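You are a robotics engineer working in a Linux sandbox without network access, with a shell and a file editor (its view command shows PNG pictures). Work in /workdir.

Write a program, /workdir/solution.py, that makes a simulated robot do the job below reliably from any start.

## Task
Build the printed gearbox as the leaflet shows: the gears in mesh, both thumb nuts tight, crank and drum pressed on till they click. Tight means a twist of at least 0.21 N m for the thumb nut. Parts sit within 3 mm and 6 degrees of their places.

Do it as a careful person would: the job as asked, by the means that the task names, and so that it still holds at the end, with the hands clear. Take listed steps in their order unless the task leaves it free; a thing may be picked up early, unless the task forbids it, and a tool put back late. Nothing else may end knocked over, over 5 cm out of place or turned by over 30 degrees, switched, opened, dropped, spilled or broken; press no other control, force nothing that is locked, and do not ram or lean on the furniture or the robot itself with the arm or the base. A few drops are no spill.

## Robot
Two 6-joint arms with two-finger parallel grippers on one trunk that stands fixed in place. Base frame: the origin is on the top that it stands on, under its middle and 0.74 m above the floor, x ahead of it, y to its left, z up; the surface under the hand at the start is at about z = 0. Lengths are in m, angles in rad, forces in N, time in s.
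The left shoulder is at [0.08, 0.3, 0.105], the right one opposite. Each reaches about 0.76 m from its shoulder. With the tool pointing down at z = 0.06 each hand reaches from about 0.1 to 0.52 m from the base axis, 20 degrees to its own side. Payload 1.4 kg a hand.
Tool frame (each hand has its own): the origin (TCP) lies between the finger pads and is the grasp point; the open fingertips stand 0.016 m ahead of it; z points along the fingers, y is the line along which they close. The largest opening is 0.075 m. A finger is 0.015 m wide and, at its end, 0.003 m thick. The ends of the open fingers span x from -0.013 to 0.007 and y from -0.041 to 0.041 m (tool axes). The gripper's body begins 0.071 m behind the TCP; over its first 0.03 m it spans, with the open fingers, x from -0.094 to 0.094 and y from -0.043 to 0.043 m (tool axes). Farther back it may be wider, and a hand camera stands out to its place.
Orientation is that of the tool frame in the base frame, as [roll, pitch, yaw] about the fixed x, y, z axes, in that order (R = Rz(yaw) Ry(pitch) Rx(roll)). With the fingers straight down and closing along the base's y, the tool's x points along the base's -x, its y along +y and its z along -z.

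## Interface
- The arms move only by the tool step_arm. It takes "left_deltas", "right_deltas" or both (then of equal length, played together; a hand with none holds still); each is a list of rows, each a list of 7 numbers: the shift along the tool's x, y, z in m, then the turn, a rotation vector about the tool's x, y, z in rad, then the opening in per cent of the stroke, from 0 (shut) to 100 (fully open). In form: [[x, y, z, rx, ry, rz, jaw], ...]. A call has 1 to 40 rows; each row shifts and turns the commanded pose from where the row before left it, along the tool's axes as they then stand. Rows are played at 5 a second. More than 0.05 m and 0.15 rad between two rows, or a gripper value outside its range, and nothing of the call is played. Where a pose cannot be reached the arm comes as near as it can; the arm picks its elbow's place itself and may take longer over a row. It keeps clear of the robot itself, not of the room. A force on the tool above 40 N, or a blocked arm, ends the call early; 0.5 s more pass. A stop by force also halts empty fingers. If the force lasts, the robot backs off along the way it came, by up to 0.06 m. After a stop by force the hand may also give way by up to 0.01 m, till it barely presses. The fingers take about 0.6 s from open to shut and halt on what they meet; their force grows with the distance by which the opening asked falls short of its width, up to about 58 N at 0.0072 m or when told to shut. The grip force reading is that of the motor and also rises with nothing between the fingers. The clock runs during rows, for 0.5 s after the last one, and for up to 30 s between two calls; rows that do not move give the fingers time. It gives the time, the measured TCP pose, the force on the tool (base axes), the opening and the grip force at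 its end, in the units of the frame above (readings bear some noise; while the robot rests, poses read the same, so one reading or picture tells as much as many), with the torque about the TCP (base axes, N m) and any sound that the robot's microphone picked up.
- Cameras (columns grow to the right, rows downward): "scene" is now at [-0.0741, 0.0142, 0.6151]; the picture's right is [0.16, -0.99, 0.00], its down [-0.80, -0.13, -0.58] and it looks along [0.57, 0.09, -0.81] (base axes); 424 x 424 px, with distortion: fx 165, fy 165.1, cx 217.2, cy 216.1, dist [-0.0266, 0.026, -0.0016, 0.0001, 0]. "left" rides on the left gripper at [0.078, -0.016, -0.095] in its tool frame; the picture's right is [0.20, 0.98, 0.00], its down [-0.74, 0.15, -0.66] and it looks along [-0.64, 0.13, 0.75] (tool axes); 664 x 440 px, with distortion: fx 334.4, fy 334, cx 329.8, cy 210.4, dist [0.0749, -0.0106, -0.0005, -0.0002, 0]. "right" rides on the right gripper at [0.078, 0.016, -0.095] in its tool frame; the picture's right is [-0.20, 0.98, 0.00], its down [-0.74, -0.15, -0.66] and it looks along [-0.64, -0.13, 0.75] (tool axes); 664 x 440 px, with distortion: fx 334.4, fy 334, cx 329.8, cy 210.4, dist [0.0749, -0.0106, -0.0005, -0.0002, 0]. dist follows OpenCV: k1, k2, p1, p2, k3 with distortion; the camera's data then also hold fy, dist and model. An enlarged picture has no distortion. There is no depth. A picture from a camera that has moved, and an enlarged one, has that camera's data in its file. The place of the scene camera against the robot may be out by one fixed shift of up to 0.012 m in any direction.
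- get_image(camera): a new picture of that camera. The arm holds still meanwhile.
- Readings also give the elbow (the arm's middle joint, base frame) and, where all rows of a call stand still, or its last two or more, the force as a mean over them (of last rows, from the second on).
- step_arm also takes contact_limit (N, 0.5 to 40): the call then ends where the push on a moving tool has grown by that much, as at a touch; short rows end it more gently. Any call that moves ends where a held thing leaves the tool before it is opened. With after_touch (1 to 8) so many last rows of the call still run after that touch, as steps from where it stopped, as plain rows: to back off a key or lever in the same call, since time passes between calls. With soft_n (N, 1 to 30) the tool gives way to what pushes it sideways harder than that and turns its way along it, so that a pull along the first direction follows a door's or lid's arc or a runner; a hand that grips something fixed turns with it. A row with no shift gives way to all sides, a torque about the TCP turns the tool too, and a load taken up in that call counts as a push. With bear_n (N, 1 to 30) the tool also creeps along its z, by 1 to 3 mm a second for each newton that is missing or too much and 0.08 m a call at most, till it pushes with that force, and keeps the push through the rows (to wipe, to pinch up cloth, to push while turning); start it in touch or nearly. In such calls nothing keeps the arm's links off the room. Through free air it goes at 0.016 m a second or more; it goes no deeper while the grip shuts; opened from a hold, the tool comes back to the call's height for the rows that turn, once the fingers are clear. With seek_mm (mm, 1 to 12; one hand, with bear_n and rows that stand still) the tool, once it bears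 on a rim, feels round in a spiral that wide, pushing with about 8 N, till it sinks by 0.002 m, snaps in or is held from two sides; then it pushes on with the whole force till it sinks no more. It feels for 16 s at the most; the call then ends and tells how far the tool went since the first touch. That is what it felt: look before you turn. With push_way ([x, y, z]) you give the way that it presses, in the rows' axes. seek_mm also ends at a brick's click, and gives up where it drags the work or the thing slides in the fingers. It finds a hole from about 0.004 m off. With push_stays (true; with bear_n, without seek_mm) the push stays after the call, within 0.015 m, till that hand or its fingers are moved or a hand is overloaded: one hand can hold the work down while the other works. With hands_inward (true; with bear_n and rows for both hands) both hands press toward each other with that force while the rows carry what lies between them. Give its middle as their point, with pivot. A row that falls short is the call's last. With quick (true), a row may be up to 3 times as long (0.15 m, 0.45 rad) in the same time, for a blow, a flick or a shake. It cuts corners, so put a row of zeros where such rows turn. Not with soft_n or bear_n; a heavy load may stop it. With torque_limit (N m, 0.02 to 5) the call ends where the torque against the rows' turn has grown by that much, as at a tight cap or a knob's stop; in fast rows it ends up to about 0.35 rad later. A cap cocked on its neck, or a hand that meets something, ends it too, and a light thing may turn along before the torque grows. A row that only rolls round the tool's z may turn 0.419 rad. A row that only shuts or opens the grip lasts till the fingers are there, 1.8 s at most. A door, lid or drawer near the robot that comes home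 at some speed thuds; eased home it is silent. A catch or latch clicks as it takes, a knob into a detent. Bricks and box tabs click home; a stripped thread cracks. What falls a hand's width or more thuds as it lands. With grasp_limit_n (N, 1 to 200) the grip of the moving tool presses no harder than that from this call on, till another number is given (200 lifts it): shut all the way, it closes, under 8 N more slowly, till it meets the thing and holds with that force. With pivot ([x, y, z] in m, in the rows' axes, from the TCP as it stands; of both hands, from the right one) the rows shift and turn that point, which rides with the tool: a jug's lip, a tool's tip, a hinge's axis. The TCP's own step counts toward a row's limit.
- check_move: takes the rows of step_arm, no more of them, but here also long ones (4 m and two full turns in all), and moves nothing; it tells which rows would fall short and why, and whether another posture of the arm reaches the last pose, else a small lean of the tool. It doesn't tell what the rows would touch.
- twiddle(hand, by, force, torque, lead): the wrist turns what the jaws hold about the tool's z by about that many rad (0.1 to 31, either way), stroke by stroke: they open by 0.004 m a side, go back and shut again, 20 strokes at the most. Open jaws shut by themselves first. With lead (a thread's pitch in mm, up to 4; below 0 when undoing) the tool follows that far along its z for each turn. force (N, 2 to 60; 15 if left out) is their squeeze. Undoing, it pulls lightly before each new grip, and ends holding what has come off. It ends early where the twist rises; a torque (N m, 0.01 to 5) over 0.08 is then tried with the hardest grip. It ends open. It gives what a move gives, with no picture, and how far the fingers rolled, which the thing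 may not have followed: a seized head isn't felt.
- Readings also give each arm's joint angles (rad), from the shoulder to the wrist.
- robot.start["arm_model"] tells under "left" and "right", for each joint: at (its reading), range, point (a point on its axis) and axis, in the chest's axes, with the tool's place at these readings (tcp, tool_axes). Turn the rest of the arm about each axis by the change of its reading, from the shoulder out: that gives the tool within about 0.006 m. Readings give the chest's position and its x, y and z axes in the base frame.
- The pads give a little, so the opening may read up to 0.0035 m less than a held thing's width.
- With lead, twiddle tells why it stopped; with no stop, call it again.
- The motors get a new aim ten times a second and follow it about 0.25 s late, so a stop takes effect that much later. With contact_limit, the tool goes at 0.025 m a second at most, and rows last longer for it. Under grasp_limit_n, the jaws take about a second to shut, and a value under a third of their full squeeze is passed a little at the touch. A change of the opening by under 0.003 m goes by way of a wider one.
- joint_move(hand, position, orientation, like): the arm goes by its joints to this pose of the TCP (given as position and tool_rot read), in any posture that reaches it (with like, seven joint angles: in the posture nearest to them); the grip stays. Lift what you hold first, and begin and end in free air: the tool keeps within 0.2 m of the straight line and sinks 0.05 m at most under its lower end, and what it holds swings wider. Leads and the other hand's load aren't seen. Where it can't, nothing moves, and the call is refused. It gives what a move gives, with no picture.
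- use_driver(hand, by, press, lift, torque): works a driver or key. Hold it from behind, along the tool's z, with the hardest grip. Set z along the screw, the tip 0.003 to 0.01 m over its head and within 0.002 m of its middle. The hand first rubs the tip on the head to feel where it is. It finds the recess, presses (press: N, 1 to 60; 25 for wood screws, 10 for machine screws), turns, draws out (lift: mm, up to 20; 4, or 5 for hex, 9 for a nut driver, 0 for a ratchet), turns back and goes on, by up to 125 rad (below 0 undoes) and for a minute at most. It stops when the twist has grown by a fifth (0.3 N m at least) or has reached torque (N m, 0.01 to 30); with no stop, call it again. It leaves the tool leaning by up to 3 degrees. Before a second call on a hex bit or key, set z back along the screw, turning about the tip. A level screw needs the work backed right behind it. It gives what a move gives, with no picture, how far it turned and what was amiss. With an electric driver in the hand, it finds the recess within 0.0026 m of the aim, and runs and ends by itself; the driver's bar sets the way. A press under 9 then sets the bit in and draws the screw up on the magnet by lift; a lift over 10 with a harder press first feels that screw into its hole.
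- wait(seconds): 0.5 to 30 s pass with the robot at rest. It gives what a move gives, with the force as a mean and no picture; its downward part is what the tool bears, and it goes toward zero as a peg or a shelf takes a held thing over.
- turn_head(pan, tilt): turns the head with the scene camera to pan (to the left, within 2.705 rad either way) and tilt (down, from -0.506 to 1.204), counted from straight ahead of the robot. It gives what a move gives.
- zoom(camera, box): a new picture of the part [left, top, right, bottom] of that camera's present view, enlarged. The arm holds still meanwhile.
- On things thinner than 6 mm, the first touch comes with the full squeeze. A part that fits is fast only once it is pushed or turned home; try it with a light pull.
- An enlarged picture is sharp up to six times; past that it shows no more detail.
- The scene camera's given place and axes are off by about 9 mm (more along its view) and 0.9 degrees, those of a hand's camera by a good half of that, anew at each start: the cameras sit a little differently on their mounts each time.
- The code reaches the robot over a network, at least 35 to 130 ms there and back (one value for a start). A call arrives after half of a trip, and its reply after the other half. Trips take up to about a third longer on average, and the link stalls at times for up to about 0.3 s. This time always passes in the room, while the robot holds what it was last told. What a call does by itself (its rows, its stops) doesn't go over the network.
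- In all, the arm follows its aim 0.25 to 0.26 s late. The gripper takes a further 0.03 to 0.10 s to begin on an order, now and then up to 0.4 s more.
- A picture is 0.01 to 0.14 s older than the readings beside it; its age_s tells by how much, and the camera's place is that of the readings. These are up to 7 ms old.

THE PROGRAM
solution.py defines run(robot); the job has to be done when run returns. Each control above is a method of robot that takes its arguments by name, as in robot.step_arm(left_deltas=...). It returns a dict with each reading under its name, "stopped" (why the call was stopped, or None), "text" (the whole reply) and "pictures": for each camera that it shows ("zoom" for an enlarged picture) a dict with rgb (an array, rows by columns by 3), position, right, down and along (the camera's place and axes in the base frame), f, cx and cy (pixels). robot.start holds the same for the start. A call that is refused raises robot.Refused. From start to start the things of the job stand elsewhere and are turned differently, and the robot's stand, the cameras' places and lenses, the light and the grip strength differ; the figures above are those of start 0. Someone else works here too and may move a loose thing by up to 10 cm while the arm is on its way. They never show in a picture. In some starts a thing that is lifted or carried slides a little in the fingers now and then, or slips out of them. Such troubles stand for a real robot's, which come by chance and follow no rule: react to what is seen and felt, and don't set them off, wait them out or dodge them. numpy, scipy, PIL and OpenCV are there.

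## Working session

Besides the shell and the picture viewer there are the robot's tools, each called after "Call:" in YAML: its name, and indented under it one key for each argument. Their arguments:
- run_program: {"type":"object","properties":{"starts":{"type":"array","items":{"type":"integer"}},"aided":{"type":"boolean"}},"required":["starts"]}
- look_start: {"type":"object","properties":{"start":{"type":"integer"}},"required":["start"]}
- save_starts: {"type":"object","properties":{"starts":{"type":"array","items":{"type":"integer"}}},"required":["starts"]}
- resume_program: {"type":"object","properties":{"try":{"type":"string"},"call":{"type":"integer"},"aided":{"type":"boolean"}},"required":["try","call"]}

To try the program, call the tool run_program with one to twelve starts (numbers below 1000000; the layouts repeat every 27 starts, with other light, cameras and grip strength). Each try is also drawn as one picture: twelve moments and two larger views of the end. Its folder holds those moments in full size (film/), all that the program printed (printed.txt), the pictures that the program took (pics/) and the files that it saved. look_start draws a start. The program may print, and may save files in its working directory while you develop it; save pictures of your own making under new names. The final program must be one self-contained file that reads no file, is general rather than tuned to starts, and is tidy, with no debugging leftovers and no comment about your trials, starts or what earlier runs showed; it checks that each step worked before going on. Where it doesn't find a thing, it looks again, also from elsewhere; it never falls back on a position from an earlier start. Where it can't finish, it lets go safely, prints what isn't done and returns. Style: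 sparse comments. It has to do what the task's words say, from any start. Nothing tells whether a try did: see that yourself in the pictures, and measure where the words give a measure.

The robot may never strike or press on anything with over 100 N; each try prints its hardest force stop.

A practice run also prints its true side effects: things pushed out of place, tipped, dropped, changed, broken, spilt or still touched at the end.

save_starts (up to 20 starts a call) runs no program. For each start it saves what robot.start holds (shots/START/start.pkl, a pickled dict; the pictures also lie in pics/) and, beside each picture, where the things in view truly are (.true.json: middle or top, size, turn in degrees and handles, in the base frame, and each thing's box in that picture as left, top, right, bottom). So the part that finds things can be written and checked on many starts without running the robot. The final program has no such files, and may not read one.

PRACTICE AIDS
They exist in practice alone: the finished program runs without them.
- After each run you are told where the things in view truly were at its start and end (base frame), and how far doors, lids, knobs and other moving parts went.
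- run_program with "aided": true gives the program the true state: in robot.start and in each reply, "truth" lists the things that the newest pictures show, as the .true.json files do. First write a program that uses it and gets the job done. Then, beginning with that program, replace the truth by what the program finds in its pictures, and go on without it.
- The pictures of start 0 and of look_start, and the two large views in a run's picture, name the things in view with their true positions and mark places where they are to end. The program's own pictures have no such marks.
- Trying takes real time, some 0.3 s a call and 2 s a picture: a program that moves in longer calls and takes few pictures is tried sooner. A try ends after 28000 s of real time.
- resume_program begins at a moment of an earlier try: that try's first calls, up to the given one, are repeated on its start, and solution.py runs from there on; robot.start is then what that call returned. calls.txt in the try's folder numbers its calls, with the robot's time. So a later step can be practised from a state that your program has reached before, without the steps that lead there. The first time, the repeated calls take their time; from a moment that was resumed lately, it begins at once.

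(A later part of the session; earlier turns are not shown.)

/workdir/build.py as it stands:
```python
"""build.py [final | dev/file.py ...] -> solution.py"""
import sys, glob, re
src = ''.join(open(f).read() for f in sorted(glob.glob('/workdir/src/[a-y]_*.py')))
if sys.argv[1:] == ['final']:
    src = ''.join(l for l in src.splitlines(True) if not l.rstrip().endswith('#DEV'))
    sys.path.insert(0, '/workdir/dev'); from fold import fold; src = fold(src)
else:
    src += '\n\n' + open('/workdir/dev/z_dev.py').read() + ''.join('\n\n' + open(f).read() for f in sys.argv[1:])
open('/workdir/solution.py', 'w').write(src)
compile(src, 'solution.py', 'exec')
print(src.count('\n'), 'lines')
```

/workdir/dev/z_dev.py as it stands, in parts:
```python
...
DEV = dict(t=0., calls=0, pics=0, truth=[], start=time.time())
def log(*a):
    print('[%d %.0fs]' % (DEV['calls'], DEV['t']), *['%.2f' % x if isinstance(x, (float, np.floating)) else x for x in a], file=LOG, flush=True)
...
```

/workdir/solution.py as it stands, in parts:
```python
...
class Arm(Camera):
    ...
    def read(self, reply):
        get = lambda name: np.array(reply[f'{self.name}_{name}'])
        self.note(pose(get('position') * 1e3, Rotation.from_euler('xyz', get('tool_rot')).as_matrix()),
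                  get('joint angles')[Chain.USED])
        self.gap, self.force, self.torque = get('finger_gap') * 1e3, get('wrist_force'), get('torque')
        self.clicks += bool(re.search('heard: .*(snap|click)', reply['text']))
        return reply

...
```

```bash
cd /workdir && sed -n 1720,2400p solution.py
```

```text
        self.stale = True
        raise Trouble('the base is not where it was')

    def sight_part(self, arm, part):
        """Finds a loose part from close by; tells how far from its known place it was."""
        kind, before = part.kind, part.T
        for guess in [before] + [None] * (not part.astray):
            if guess is None:
                others = [(2, other.kind, other.T) for other in self.loose if other is not part]
                sights = distinct(others + find_parts(arm.look(), [kind], self.beside_base))[len(others):]
                if not sights:
                    break
                guess = sights[0][2]
            view = arm.look(middle_of(kind, guess), SHAPES[kind].radius + 28)
            view = self.sifted(view, kind, part) if part.astray and kind != 'cover' else view
            score, fit = find_again(view, kind, guess, *((3.5, 5) if part.astray else (1.2, 2.5)))
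            if fit.share < .6:
                # An arm that is stretched out may be far from the height that it reads.
                rival = find_again(view, kind, guess, 3.5, 11)
                score, fit = rival if rival[1].share > fit.share + .12 else (score, fit)
            if score > .35 and fit.share > (.4 if score > .7 or part.astray else .55) and (part.astray or lean_of(fit.T) < 10 * DEG):
                place = (before if np.linalg.norm((fit.T - before)[:3, 3]) < 25 else fit.T)[:3, 3]
                part.T = fit.T if part.astray else upright(arm.learn(view, fit, place))
                return np.linalg.norm(part.middle - middle_of(kind, before))
        self.mislay(part, self.loose)
        raise Trouble(f'the {kind} is not where it was')

    def mislay(self, part, parts):
        parts.remove(part)
        self.stale, self.accident = True, part.middle if parts is self.loose else apply(self.base, part.middle)


WHEELS, PINION_PHASE = ('double gear', 'output gear'), {'input pinion': 0., 'double gear': 9 * DEG}
SNAPPING = ('crank', 'winding drum')
RELAY = 5.
# How a part may be let go over the table: its lean and its height.
RELEASES = [*product((0, 6, 13, 20, 28, 38, 48, 58, 72), [0]), (58, 12),
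            (72, 12), (72, 24), *product((90, 97, 103, 120, 140, 160), [0])]
# after: what it costs to bring the part to its seat in each of the grasps.
Plan = namedtuple('Plan', 'cost arm part hold tilt way after')


def lift_of(step):
    """How far above its seat a part first meets what it goes on."""
    return (68 if step.kind in ('cover', *SNAPPING) else TOPS[step.spot]) - step.height


class Picker(Surveyor):
    """Takes parts from the table."""

    def driver(self):
        return [Part('input pinion', np.eye(4)), *[part for part in self.built if part.kind in PINION_PHASE]][-1]

    def step_of(self, kind):
        return next(step for step in STEPS[len(self.built):] if step.kind == kind)

    def seat_poses(self, step):
        spins = {'cover': np.array([0, np.pi]), 'crank': np.zeros(1)}.get(step.kind, YAWS)
        if step.kind in WHEELS:
            # A gap of the wheel has to face a tooth of the pinion that drives it.
            spins = (9 + 18 * np.arange(20)) * DEG - (yaw_of(self.driver().T) + PINION_PHASE[self.driver().kind]) / 2
        return self.base @ flat(*SPOTS.get(step.spot, (0, 0)), step.height, spins)

    def pick_costs(self, arm, part, hold, tilt):
        """Ways down to a part, each as the grasp and two poses above it, and their costs."""
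        G, righting = rescue_grasps(part, hold, tilt) if part.needs_rescue else (part.T @ grasps(part.kind, tilt), 0)
        top = np.ptp(apply(part.T, SHAPES[part.kind].vertices)[:, 2]) - (1.5 if part.needs_rescue else hold.height)
        ways = np.stack([G @ flat(0, 0, -back) for back in (0, top / 2 + 4, top + 22)], 1)
        costs = self.costs(arm, ways, self.obstacles(arm, part), part.opening(hold))
        if part.needs_rescue:
            balls, body = hand_balls(hold.width + 3, arm.mount), [block(flat(x, 0), 0, 0, r, z, 0) for x, r, z in COLUMNS[part.kind]]
            costs[clearance(body, apply(inv(part.T) @ ways[:, :2], balls[:, :3]), balls[:, 3]).min(1) < -1] = np.inf
            lean = np.maximum(np.maximum(righting / DEG - 50, (-62 if part.kind in WHEELS else -38) - righting / DEG), 0)
            costs += np.abs(righting) * 2 + lean / 10 + 8 * np.searchsorted(FALLS[part.kind][:2], lean) + part.holds(tilt).index(hold)
        return ways, costs

    def place_costs(self, arm, grasp, step):
        seats, lift = self.seat_poses(step), lift_of(step) + 11
        ways = np.stack([shifted(seats @ grasp, UP * up) for up in (3.5, lift / 2, lift)], 1)
        cost = self.costs(arm, ways, self.obstacles(arm), HOLDS[step.kind].width + 8)
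        cost += 2 * (1 - self.view_of_base(arm, ways[:, 2])) ** 2
        tilt = lean_of(-grasp)
        return seats, ways, cost + np.exp((tilt / DEG - 26) / 4) + 2 * RELAY * (tilt > STEEP and step.kind in STEEP_HOLDS)

    def onward(self, arm, step, tilt):
        """What it costs to bring a part to its seat in each grasp, at worst by way of the table."""
        tried = grasps(step.kind, tilt)[:None if step.kind == 'crank' and abs(tilt) < STEEP else 1]
        return np.minimum([self.place_costs(arm, grasp, step)[2].min() for grasp in tried], RELAY) + 5 * tilt ** 2

    def plan(self, parts, step, onward):
        """The easiest pick of one of the parts; onward keeps what has been worked out."""
        best = Plan(np.inf, *[None] * 6)
        for tilt, arm, part in product(TILTS, self.arms, parts):
            if not part.needs_rescue and 5 * tilt ** 2 < best.cost and (arm, tilt) not in onward:
                onward[arm, tilt] = self.onward(arm, step, tilt)
            after = RELAY if part.needs_rescue else onward.get((arm, tilt), np.inf)
            for hold in part.holds(tilt) * int(np.min(after) < best.cost):
                ways, costs = self.pick_costs(arm, part, hold, tilt)
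                costs += after
                if costs.min() < best.cost:
                    best = Plan(costs.min(), arm, part, hold, tilt, ways[costs.argmin()], after)
        return best

    def clearing(self, parts, step, cost):
        """The pick of another loose part, if taking it away makes one of these much easier to get."""
        apart = lambda other: min(clearance(blocks_of(other.kind, other.T), part.middle[None] * (1, 1, 0), 0) for part in parts)
        loose, near = self.loose, sorted((other for other in self.loose if other not in parts and apart(other) < 70), key=apart)
        self.loose = [other for other in loose if other not in near]
        gain = cost - self.plan(parts, step, {}).cost if near else 0
        self.loose = loose
        plans = (self.plan([other], self.step_of(other.kind), {}) for other in near if gain > 10)
        return next((plan for plan in plans if plan.cost < 16), None)

    def pushes(self, arm, part):
        """Ways for the shut fingers to push a part into the open, each as the poses above, behind and past it, and their costs."""
        R = np.concatenate([tool_down(YAWS[::2, None], tilt) @ rot((side, 0, 0))
                            for tilt, side in product(np.arange(-.6, .9, .2), (-.4, 0, .4))])
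        around, corners = (self.obstacles(self.arms[0], part) + self.obstacles(self.arms[1], part),
                           apply(part.T, SHAPES[part.kind].vertices))
        centre = apply(part.T, SHAPES[part.kind].centroid)
        for ahead in rot(UP * YAWS[::2, None])[:, 0]:
            room = [clearance(around, (centre + ahead * way)[None], 0) for way in (0, 20, 45)]
            if room[1] > room[0] - 1 and room[2] > room[0] + 4:
                tip = centre + ahead * (((corners - centre) @ ahead).min() - 9)
                behind = pose((*tip[:2], underside(part.kind, part.T) + 3.5)
                              + np.outer(np.abs(R[:, 2, :2]) @ (7, 3), UP) - R @ (0, 0, 16), R)
                ways = np.stack([behind @ flat(0, 0, -np.ptp(corners[:, 2]) - 15), behind, shifted(behind, ahead * 54)], 1)
                costs = self.costs(arm, ways[:, :2], self.obstacles(arm), 1) + 12 * np.exp((room[0] - room[2]) / 15)
                ok = costs < 30
                if ok.any():
                    costs[ok] += self.costs(arm, np.stack([ways[ok, 1:].mean(1), ways[ok, 2]], 1), self.obstacles(arm, part), 1)
                    yield costs[ok].min(), arm, part, ways[ok][costs[ok].argmin()]

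    def nudge(self, parts):
        """Pushes one of these parts, which the fingers cannot get around, into the open if there is a way to."""
        pushes = [push for arm, part in product(self.arms, parts) for push in self.pushes(arm, part) if push[0] < 40]
        if pushes:
            _, arm, part, way = min(pushes, key=lambda push: push[0])
            with self.trying(arm, way[0]):
                arm.opening, before = 40, part.middle
                self.travel(arm, way[0], way[1:])
                self.confirm(arm, part)
                above, behind, past = shifted(way, part.middle - before)
                arm.grip(1)
                arm.line(above, behind, speed=10)
                self.mislay(part, self.loose)
                try:
                    arm.line(past, speed=6, free=False)
                finally:
                    arm.line(behind, above, speed=10, free=False)
                raise Trouble(f'the {part.kind} had to be pushed into the open')

    def confirm(self, arm, part):
        """Makes sure that a part is still about where it was; tells how far off it is."""
        moved = self.sight_part(arm, part)
        if moved > 25:
            raise NoWay(f'the {part.kind} has been moved')
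        return moved

    def fetch(self, step):
        """Picks up a fallen part of this kind, else the one that is easiest to bring to its seat, or first what
        lies in its way. Gives the arm that holds it."""
        for astray in (True, False):
            parts = [part for part in self.loose if part.kind == step.kind and part.astray == astray]
            plan = self.plan(parts, step, {})
            if parts and plan.cost > 20:
                plan = self.clearing(parts, step, min(plan.cost, 99)) or plan
            if plan.cost > 45:
                self.nudge(parts)
            if plan.arm:
                with self.trying(plan.arm, plan.way[0]):
                    self.pick(*plan)
                return plan.arm
        for part in [part for part in self.loose if part.kind == step.kind]:
            self.mislay(part, self.loose)
        self.stale = True
        raise Trouble(f'no {step.kind} is in reach')

    def pick(self, cost, arm, part, hold, tilt, way, after):
        kind, blocks, hover = part.kind, self.obstacles(arm, part), arm.chain.solve(way[-1])
        arm.opening = opening = part.opening(hold)
        above = self.rise(arm, hover, blocks)[-1]
        if self.leeway(arm, hover, blocks, opening) < 25 and self.in_view(arm, arm.chain.forward(above), part.middle[None]):
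            self.travel(arm, above, way[::-2])
            self.confirm(arm, part)
        self.travel(arm, way[-1], way[:1])
        for look in range(5):
            moved = self.confirm(arm, part)
            ways, costs = self.pick_costs(arm, part, hold, tilt)
            costs += after + 4 * np.linalg.norm(ways[:, 0, :3, :3] - arm.T[:3, :3], axis=(1, 2)) ** 2
            grasp, near, hover = ways[costs.argmin()]
            if costs.min() > 1.4 * cost + 8:
                raise NoWay(f'the {kind} cannot be taken this way')
            if look and moved < 2.5:
                break
            arm.line(hover @ flat(0, 0, 10), speed=15)
        arm.line(near, grasp, speed=10)
        arm.settle(grasp, PAD)
        arm.grip(0)
        if not hold.width - 5 < arm.gap < hold.width + 3:
            arm.grip(opening)
            arm.line(hover, speed=15)
            raise Trouble(f'the fingers missed the {kind}')
        self.loose.remove(part)
        H = inv(arm.T) @ part.T
        H = shifted(H, (0, -apply(H, (hold.x, 0, hold.height))[1], 0))
        arm.held = Part(kind, right_way_up(kind, H, -UP) if kind in REVERSIBLE else H, astray=part.astray)
        arm.line(shifted(arm.T, UP * 4), shifted(arm.T, UP * 30) if part.astray else hover, speed=15)

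    def sight_held(self, arm):
        """Finds how the part lies in the fingers; tells whether it was seen."""
        part = arm.held
        view = arm.look(middle_of(part.kind, arm.T @ part.T), SHAPES[part.kind].radius + 12)
        T = arm.T @ part.T
        if part.kind == 'cover':
            fit = fit_plate(view, SHAPES['cover'], T, (2, 3, 1, 3, 1.5, 2))
        else:
            slides = np.array([(0, 0, 0), (0, 0, 4), (0, 0, -4), (0, 0, 8), (0, 0, -8), (4, 0, 0), (-4, 0, 0)]) @ arm.T[:3, :3].T
            fit = locate(view, part.kind, T, (2, 2, 8, 2, 2, 2), 3, slides)
        if fit.share > .4:
            part.T = inv(arm.T) @ fit.T
        return fit.share > .4

    def rests(self, arm, step):
        """Ways to leave the held part on the table, the best first: cost, how it will lie, and the tool's poses there and above."""
        kind, grasp, blocks = arm.held.kind, inv(arm.held.T), self.obstacles(arm)
        cells, width = self.room.cells(35), min(SHAPES[kind].radius, 42)
        places = flat(0, 0, 0, YAWS[::2]) + pose(cells[:, None]) - np.eye(4)
        spine = apply(places, box(np.linspace(-1, 1, 5) * (SHAPES[kind].radius - width), [0], [4]))
        room, aside = (clearance(things, spine, width) for things in (blocks, BODY + self.room.walls))
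        ease = np.min([((np.linalg.norm(cells[:, :2] - other.chain.foot, axis=1) - 290) / 90) ** 2 + self.onward(other, step, 0).min()
                       for other in self.arms], 0)
        ease += (np.maximum(150 - cells[:, 0], 0) / 30) ** 2
        bare = self.room.space(spine).min(-1) - width
        cramp = 4 * np.exp(-np.abs(room) / 20) + 20 * np.exp(-np.abs(aside) / 25) + 6 * np.exp(-np.abs(bare) / 12)
        ease = np.where((room > 10) & (bare > 10), ease[:, None] + cramp, np.inf)
        best = np.argsort(ease.min(1))[:60]
        places, ease = places[best], ease[best]
        options, askew = [], lean_of(-grasp) / DEG
        pivot = unit(grasp[:3, 1] * (1, 1, 0)) * np.copysign(1, np.cross(UP, grasp[:3, 2]) @ grasp[:3, 1])
        for lean, height in RELEASES:
            fall = np.searchsorted(FALLS[kind][:2], lean)
            risk = lean / 6 + 12 * fall + height / 5
            if (not lean or askew > max(lean, 37)) and not (height and fall) and (len(options) < 8 or risk < options[7][0]):
                released, lying = (resting(kind, rot(pivot * angle * DEG)) for angle in (lean, FALLS[kind][1 + fall] * bool(fall)))
                ways = np.stack([shifted(places @ released @ grasp, UP * lift) for lift in (height, 35)], 2)
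                costs = self.costs(arm, ways.reshape(-1, 2, 4, 4), blocks, arm.gap + 10).reshape(ways.shape[:2]) + ease + risk
                options += [(cost.min(), Part(kind, place[cost.argmin()] @ lying, astray=bool(fall)), way[cost.argmin()])
                            for cost, place, way in zip(costs, places, ways) if cost.min() < np.inf]
< truncated lines 250-254 >
...part, as nearly upright as may be, on a free patch of the table from where it can be brought to its seat."""
        kind, onward = arm.held.kind, {}
        step = self.step_of(kind)
        options = self.rests(arm, step)
        if not options:
            raise Trouble(f'there is no room for the {kind}')
        _, part, way = min(options, key=lambda option: option[0] + min(self.plan([option[1]], step, onward).cost, 40))
        planned = way[0] @ arm.held.T
        with self.trying(arm, way[0]):
            self.travel(arm, way[1], way[:1])
            self.sight_held(arm)
            T = way[0] @ arm.held.T
            T = pose(T[:3, 3], rot(np.clip(np.cross(T[:3, 2], planned[:3, 2]), -.15, .15)) @ T[:3, :3])
            goal = shifted(T, UP * (underside(kind, planned) - underside(kind, T))) @ inv(arm.held.T)
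            arm.line(shifted(goal, UP * 8), speed=10)
            arm.line(shifted(goal, UP * -3), speed=6, free=False)
        self.loose.append(part)
        self.facing[kind] = part.T[:3, 2]
        if lean_of(planned) > 25 * DEG:
            self.mislay(part, self.loose)
        arm.grip(arm.gap + 20)
        arm.line(shifted(arm.T, UP * 3) @ flat(0, 0, -35), speed=15, free=False)

    def holder(self):
        return next((arm for arm in self.arms if arm.held), None)


# Where a hole may lie from where it was seen.
MISSES = box(np.arange(-4, 4.1, .5), np.arange(-4, 4.1, .5), [0])


def within_play(offsets):
    return np.exp(-(np.linalg.norm(offsets[..., :2], axis=-1) / 1.25) ** 4)


class Job(Picker):
    """Puts the parts on the base."""

    def lacks_click(self, kind):
        return kind in SNAPPING[sum(arm.clicks for arm in self.arms):]

    def place(self, arm, step):
        kind, lift = step.kind, lift_of(step)
        seats, ways, costs = self.place_costs(arm, inv(arm.held.T), step)
        if costs.min() > RELAY + 1 or arm.held.needs_rescue or arm.held.kind != kind:
            return self.set_down(arm)
        seat, way = inv(self.base) @ seats[costs.argmin()], ways[costs.argmin()]
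        lookout, planned = way[2], arm.held.T
        if kind == 'cover':
            # It hides the base, which shows best when it lies on the camera's side.
            sides = shifted(way[2], np.outer((-75, -55, 65), way[2, :3, 1] * np.sign(arm.eye[1, 3])))
            lookout = sides[(self.costs(arm, sides[:, None], self.obstacles(arm), None) + (0, .5, 2.5)).argmin()]
        with self.trying(arm, way[0]):
            self.travel(arm, lookout, way[:1])
            if not self.sight_held(arm):
                self.set_down(arm)
                raise Trouble(f'the {kind} was not well held')
            if np.abs(twist(inv(planned) @ arm.held.T) / (.1, .1, 1, 4, 4, 4)).max() > 1:
                return
            base = self.sight_base(arm, arm.look())
            if kind in WHEELS:
                self.sight_seated(arm, self.driver(), base, [0])
                seat = inv(self.base) @ min(self.seat_poses(step), key=lambda T: abs(yaw_of(inv(self.base @ seat) @ T)))
            held, part, goal = arm.held, Part(kind, seat, step.spot), base @ seat @ inv(arm.held.T)
            try:
                goal = self.insert(arm, goal, lift)
            except Dropped:
                if self.lacks_click(kind):
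                    raise
            arm.grip(HOLDS[kind].width + 8)
            self.built.append(part)
            arm.line(shifted(goal, UP * (lift + 10)), speed=15, free=False)
            arm.regain()
            height = self.check(arm, part, [0, 7, lift])
            if height > 3.8 and kind not in SNAPPING:
                arm.line(shifted(goal, UP * height), speed=10)
                arm.grip(0)
                if abs(arm.gap - HOLDS[kind].width + 1) < 4:
                    arm.held = held
                    self.built.pop()
                else:
                    arm.grip(HOLDS[kind].width + 8)
                    self.mislay(part, self.built)
                arm.line(shifted(goal, UP * (lift + 10)), speed=10, free=False)
                raise Trouble(f'the {kind} does not sit right')
            if kind == 'crank':
                self.straighten(arm, part, goal, apply(goal, held.T[:3, 3]))

    def straighten(self, arm, crank, grasp, hub):
        """Turns the crank back if it has swung from where the leaflet shows it."""
        for _ in range(2):
            swing = yaw_of(crank.T)
            if abs(swing) > 3 * DEG:
                arm.line(*(shifted(spun(grasp, hub, -swing), UP * up) for up in (20, 0)), speed=10)
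                try:
                    arm.grip(0)
                    arm.line(grasp, speed=6, free=False)
                finally:
                    arm.grip(HOLDS['crank'].width + 12)
                    arm.line(shifted(grasp, UP * 20), speed=15, free=False)
                crank.T = crank.T @ flat(0, 0, 0, -swing)
                self.check(arm, crank, [0])

    def insert(self, arm, goal, lift):
        """Brings the held part down on its pin. Where it catches, it is lifted and tried a little aside. Gives the tool's pose."""
        kind, tip = arm.held.kind, arm.held.T[:3, 3]
        if kind == 'thumb nut':
            # It sinks too little to go by sight, so the top of the post is felt first.
            aside = shifted(goal, 4.5 * unit(goal[:3, 1] * (1, 1, 0)))
            arm.line(shifted(aside, UP * (lift + 4)), speed=10)
            goal = shifted(goal, UP * np.clip(self.press(arm, aside, -2) - lift, -3, 3))
            arm.line(shifted(aside, UP * (lift + 6)), speed=10, free=False)
        odds = (1 + (MISSES ** 2).sum(1) / 3) ** -2.5
        turns = {'cover': .5, **dict.fromkeys(WHEELS, 4.5)}.get(kind, 0) * DEG * np.array([0, 0, 0, 1, -1, 2, 0, -2, 0, 1, -1, 0, 0])
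        for turn in turns:
            aim = shifted(spun(goal, apply(goal, tip), turn), MISSES[(within_play(MISSES[:, None] - MISSES) @ odds).argmax()])
            arm.line(shifted(aim, UP * (lift + 6)), speed=10)
            arm.line(shifted(aim, UP * (lift + 2.5)), speed=10)
            arm.settle(shifted(aim, UP * (lift + 2.5)), tip, .7, 3)
            tried = apply(arm.T, tip) - apply(goal, tip)
            height = self.lower(arm, aim, lift)
            if height is None and not self.lacks_click(kind):
                return aim
            arm.line(shifted(aim, UP * (lift + 8)), speed=10, free=False)
            if height is None:
                if kind in TUBES:
                    arm.held = Part(kind, turned_over(kind, arm.held.T), astray=True)
                raise Trouble(f'the {kind} does not click')
            odds *= 1 - .9 * within_play(MISSES - tried) * (height > lift - 5)
        raise Trouble(f'the {kind} does not go on')

    @staticmethod
    def press(arm, goal, level, by=()):
        """Sends the tool down to a level above goal; tells at which height it stands, allowing for the arm's flex."""
        arm.line(*by, shifted(goal, UP * level), speed=6, free=False)
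        lag = (apply(arm.T, PAD) - apply(goal, PAD))[2] - level
        return level + lag + .35 * max(lag, 0)

    def lower(self, arm, goal, lift):
        """Lets the held part down from just over its pin; gives the height at which it stuck, if it did."""
        kind, seat = arm.held.kind, apply(goal, arm.held.T[:3, 3])
        for k, level in enumerate([*np.arange(lift - 6.5, 3, -12), -2.5]):
            limit = max(level + 3.2, 2.5 if kind == 'thumb nut' else 3.3)
            height = self.press(arm, goal, level)
            if height > limit and k and kind not in ('cover', *SNAPPING):
                swings = spun(shifted(goal, UP * level), seat, np.array([-8, 8] if kind in WHEELS else [-15, 15]) * DEG)
                height = self.press(arm, goal, level, swings[arm.margin(arm.chain.solve(swings)) > .02])
            if height > limit and not (k and kind in SNAPPING):
                return height
        for depth in (5, 8):
            if self.lacks_click(kind):
                height = self.press(arm, goal, -depth)
        if kind in SNAPPING and not self.lacks_click(kind):
            print(f'The {kind} has clicked.')
        elif height > limit:
            return height

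    def sight_seated(self, arm, part, base, heights):
        """How far above its seat a part on the base is seen, if at all. Its turn is noted."""
        T = base @ part.T
        view = arm.look(middle_of(part.kind, T), SHAPES[part.kind].radius + 22)
        if arm.held:
            view.hide(SHAPES[arm.held.kind].hulls, arm.T @ arm.held.T, 6)
        for other in self.built[self.built.index(part) + 1:]:
            view.hide([v for v, *_ in shade(other.kind)], base @ other.T, 3)
        fit = locate(view, part.kind, T, (.6, .6, 10, 1, 1, 3), 3, np.outer(heights, UP))
        if fit.share > .5 and fit.cover[2, 2] < DEG ** 2:
            part.T = part.T @ flat(0, 0, 0, yaw_of(inv(T) @ fit.T))
        if fit.share > .35:
            return (inv(T) @ fit.T)[2, 3]

    def check(self, arm, part, heights):
        """How far above its seat the newest part is. If it is not to be seen, also from elsewhere, it counts as fallen."""
        for roll in (None, .9, -.9):
            with suppress(Trouble):
                base = self.sight_base(arm, arm.look()) if roll is None else self.overlook(arm, 115, part.T[0, 3], roll)
                height = self.sight_seated(arm, part, base, heights)
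                if height is not None and (roll is None or height < 3.8):
                    return height
        self.mislay(part, self.built)
        raise Trouble(f'the {part.kind} is not on its seat')

    def strokes(self, arm, nut, tilt):
        """The longest run of grasps, clockwise round a nut, that this arm can pass through, and its cost."""
        seat = self.base @ flat(*SPOTS[nut.spot], 53.5)
        G = spun(seat @ grasps(nut.kind, tilt)[0], seat[:3, 3], np.arange(120) * 6 * DEG)
        costs = np.tile(self.costs(arm, np.stack([G[:60], shifted(G[:60], UP * 28)], 1), self.obstacles(arm, nut), 38), 2)
        run = max(np.split(np.arange(120), np.nonzero(costs > costs.min() + 2)[0]), key=len)[1:41]
        return (costs[run].mean() + 5 * tilt ** 2 + (12 / len(run)) ** 2 if len(run) > 8 else np.inf), arm, G[run]

    def tighten(self, nut):
        """Screws a nut down stroke by stroke till it is tight."""
        cost, arm, arc = min((self.strokes(arm, nut, tilt) for tilt in TILTS[:8] for arm in self.arms), key=lambda plan: plan[0])
        if cost == np.inf:
            raise Trouble('the thumb nut is out of reach')
        at = np.argmax((self.view_of_base(arm, shifted(arc, UP * 28)) + .1) * np.hanning(len(arc)) ** .2)
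        with self.trying(arm, arc[at]):
            arm.opening = 40
            self.travel(arm, shifted(arc[at], UP * 28), arc[at:at + 1])
            arc = self.sight_base(arm, arm.look()) @ inv(self.base) @ arc
            arm.line(shifted(arc[at], UP * 2.5), speed=10)
            first, last = (self.barred(arm, arm.chain.solve(part)) for part in (arc[at::-1], arc[at:]))
            if len(arc) - first - last < 9:
                raise NoWay('the thumb nut cannot be turned from here')
            try:
                tight = self.screw(arm, arc[first:len(arc) - last], at - first)
            finally:
                arm.grip(38)
                arm.line(shifted(arm.T, UP * 28), speed=15, free=False)
                arm.regain()
            nut.T = flat(*SPOTS[nut.spot], 54)
            if self.check(arm, nut, [0, 3.5, 7]) > 4.2 or not tight:
                raise Trouble('the thumb nut does not screw down')

    def screw(self, arm, arc, at):
        """Makes strokes along the arc; tells whether the nut got tight."""
        idle, turned, limit = [], 0, .24
        while turned < 9 * 360:
            arm.grip(38)
            arm.line(*shifted(arc[at::-1], UP * 2.5), spin=.145)
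            arm.grip(0)
            if not 23 < arm.gap < 31:
                break
            try:
                arm.line(*shifted(arc[1:-3], UP * np.linspace(2, 0, len(arc) - 4)[:, None]), spin=.13, free=False, torque_limit=limit)
                idle.append(arm.torque[2])
                at = len(arc) - 4
            except Stopped as stop:
                at = np.linalg.norm((arc - arm.T)[:, :3, :3], axis=(1, 2)).argmin()
                if 'torque' not in str(stop):
                    raise
                at, tight = self.snug(arm, arc, at, max(.45, np.median(idle or 0) + .35))
                if tight:
                    print(f'The thumb nut is tight at {arm.torque[2]:.2f} N m.')
                    return True
                limit = min(limit + .05, .4)
            turned += 6 * at
            if np.hypot(*(arm.T - arc[at])[:2, 3]) > 8:
                break
        return False

    @staticmethod
    def snug(arm, arc, at, torque):
        """Turns on by small steps till the twist is there; tells where it ended and whether it is."""
        for at in range(at + 1, min(at + 5, len(arc))):
            for T in between(arc[at - 1], arc[at], 3)[1:]:
                arm.line(T, speed=6, free=False)
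                if arm.torque[2] > torque:
                    return at, True
        return at, False

    def mount(self, step):
        """Brings a step as far as it goes in one try; tells whether it is done."""
        index = STEPS.index(step)
        if self.stale:
            self.survey()
        for part in [part for part in self.loose if part.kind == step.kind and part.astray and not self.lacks_click(part.kind)]:
            seat = min(self.seat_poses(step), key=lambda T: np.linalg.norm(T - part.T))
            if len(self.built) == index and np.abs((seat - part.T)[:3, 2:] / (.1, 3.5)).max() < 1:
                self.loose.remove(part)
                self.built.append(Part(step.kind, inv(self.base) @ seat, step.spot))
        if len(self.built) == index:
            try:
                self.place(self.holder() or self.fetch(step), step)
            except Dropped as drop:
                self.stale, self.accident = True, drop.place
                raise
        if len(self.built) > index and step.kind == 'thumb nut':
            self.tighten(self.built[-1])
        return len(self.built) > index

    def retire(self):
        """Puts down what is still held and takes the hands clear."""
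        arm = self.holder()
        if arm:
            self.set_down(arm)
        for arm in self.arms * bool(self.room):
            self.travel(arm, SALUTE)


def run(robot):
    job, to_do = Job(robot), list(STEPS)
    try:
        job.persist(job.begin)
        while to_do:
            job.persist(job.mount, to_do[0])
            del to_do[0]
        print('The gearbox is built.')
    except Trouble as trouble:
        print(f'Given up: {trouble}. Not done:', ', '.join(f'{step.kind} on {step.spot}' for step in to_do))
    try:
        job.persist(job.retire)
    except Trouble as trouble:
        print(f'The hands are not clear: {trouble}.')
```

```bash
cd /workdir && grep -n "refusal" -A2 src/*.py; grep -c "#DEV" src/*.py; cat dev/lint.py
```

```text
src/g_motion.py:228:        except self.robot.Refused as refusal:
src/g_motion.py:229:            log('  check refused', refusal)  #DEV
src/g_motion.py-230-            return 0
src/g_motion.py-231-        if 'every row' not in text: log('  check', len(rows), text[:200])  #DEV
src/a_geom.py:0
src/b_vision.py:2
src/c_parts.py:0
src/d_arm.py:3
src/e_find.py:3
src/f_room.py:0
src/g_motion.py:5
src/h_stock.py:15
src/i_job.py:8
src/j_build.py:17
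import ast, re, sys, builtins
src=open('/workdir/solution.py').read(); tree=ast.parse(src)
words=re.findall(r'[A-Za-z_]\w*', src)
from collections import Counter
c=Counter(words)
for n in ast.walk(tree):
    if isinstance(n,(ast.FunctionDef,ast.ClassDef)) and c[n.name]<2 and not n.name.startswith('__'): print('unused def',n.name)
    if isinstance(n,ast.Name) and isinstance(n.ctx,ast.Store) and c[n.id]<2 and n.id!='_': print('unused name',n.id,n.lineno)
    if isinstance(n,ast.Attribute) and isinstance(n.ctx,ast.Store) and c[n.attr]<2: print('unused attr',n.attr,n.lineno)
    if isinstance(n,(ast.Import,ast.ImportFrom)):
        for a in n.names:
            if c[a.asname or a.name]<2: print('unused import',a.name)
for f in ast.walk(tree):
    if isinstance(f,ast.FunctionDef):
        st={n.id for n in ast.walk(f) if isinstance(n,ast.Name) and isinstance(n.ctx,ast.Store)}|{a.arg for a in f.args.args}
        ld={n.id for n in ast.walk(f) if isinstance(n,ast.Name) and isinstance(n.ctx,ast.Load)}
        for x in st-ld-{'_','self'}: print('unused local',f.name,x)
defined={n.id for n in ast.walk(tree) if isinstance(n,ast.Name) and isinstance(n.ctx,ast.Store)}|{n.name for n in ast.walk(tree) if isinstance(n,(ast.FunctionDef,ast.ClassDef))}|{n.arg for n in ast.walk(tree) if isinstance(n,ast.arg)}|{(a.asname or a.name) for n in ast.walk(tree) if isinstance(n,(ast.Import,ast.ImportFrom)) for a in n.names}|{n.name for n in ast.walk(tree) if isinstance(n,ast.ExceptHandler)}|set(dir(builtins))
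for n in ast.walk(tree):
    if isinstance(n,ast.Name) and n.id not in defined: print('undefined',n.id,n.lineno)
print('longest', sorted(map(len,src.split('\n')))[-8:], 'over 140:', sum(len(l)>140 for l in src.split('\n')))
```

```bash
cd /workdir && python3 - <<'E'
p='src/g_motion.py'; s=open(p).read()
s=s.replace("        except self.robot.Refused as refusal:\n            log('  check refused', refusal)  #DEV\n","        except self.robot.Refused:\n            log('  check refused')  #DEV\n")
open(p,'w').write(s)
E
python3 build.py final && python3 dev/lint.py && grep -n "DEV\|log(\|open(\|truth" solution.py; cp solution.py dev/final_052.py; rm -rf dev/src_052; cp -r src dev/src_052; md5sum solution.py
```

```text
2266 lines
longest [134, 134, 134, 135, 135, 135, 135, 135] over 140: 0
178:    logs = np.log(cv2.GaussianBlur(rgb.astype(np.float32), (0, 0), 1) + 4)
1057:    unlike = [abs(np.log(area / (1.2 * SHAPES[kind].radius * view.scale(X)) ** 2)) for area, X in zip(stats[1:, 4], points)]
47b0a1f302b40d9f28b3c1864650a926  solution.py
```

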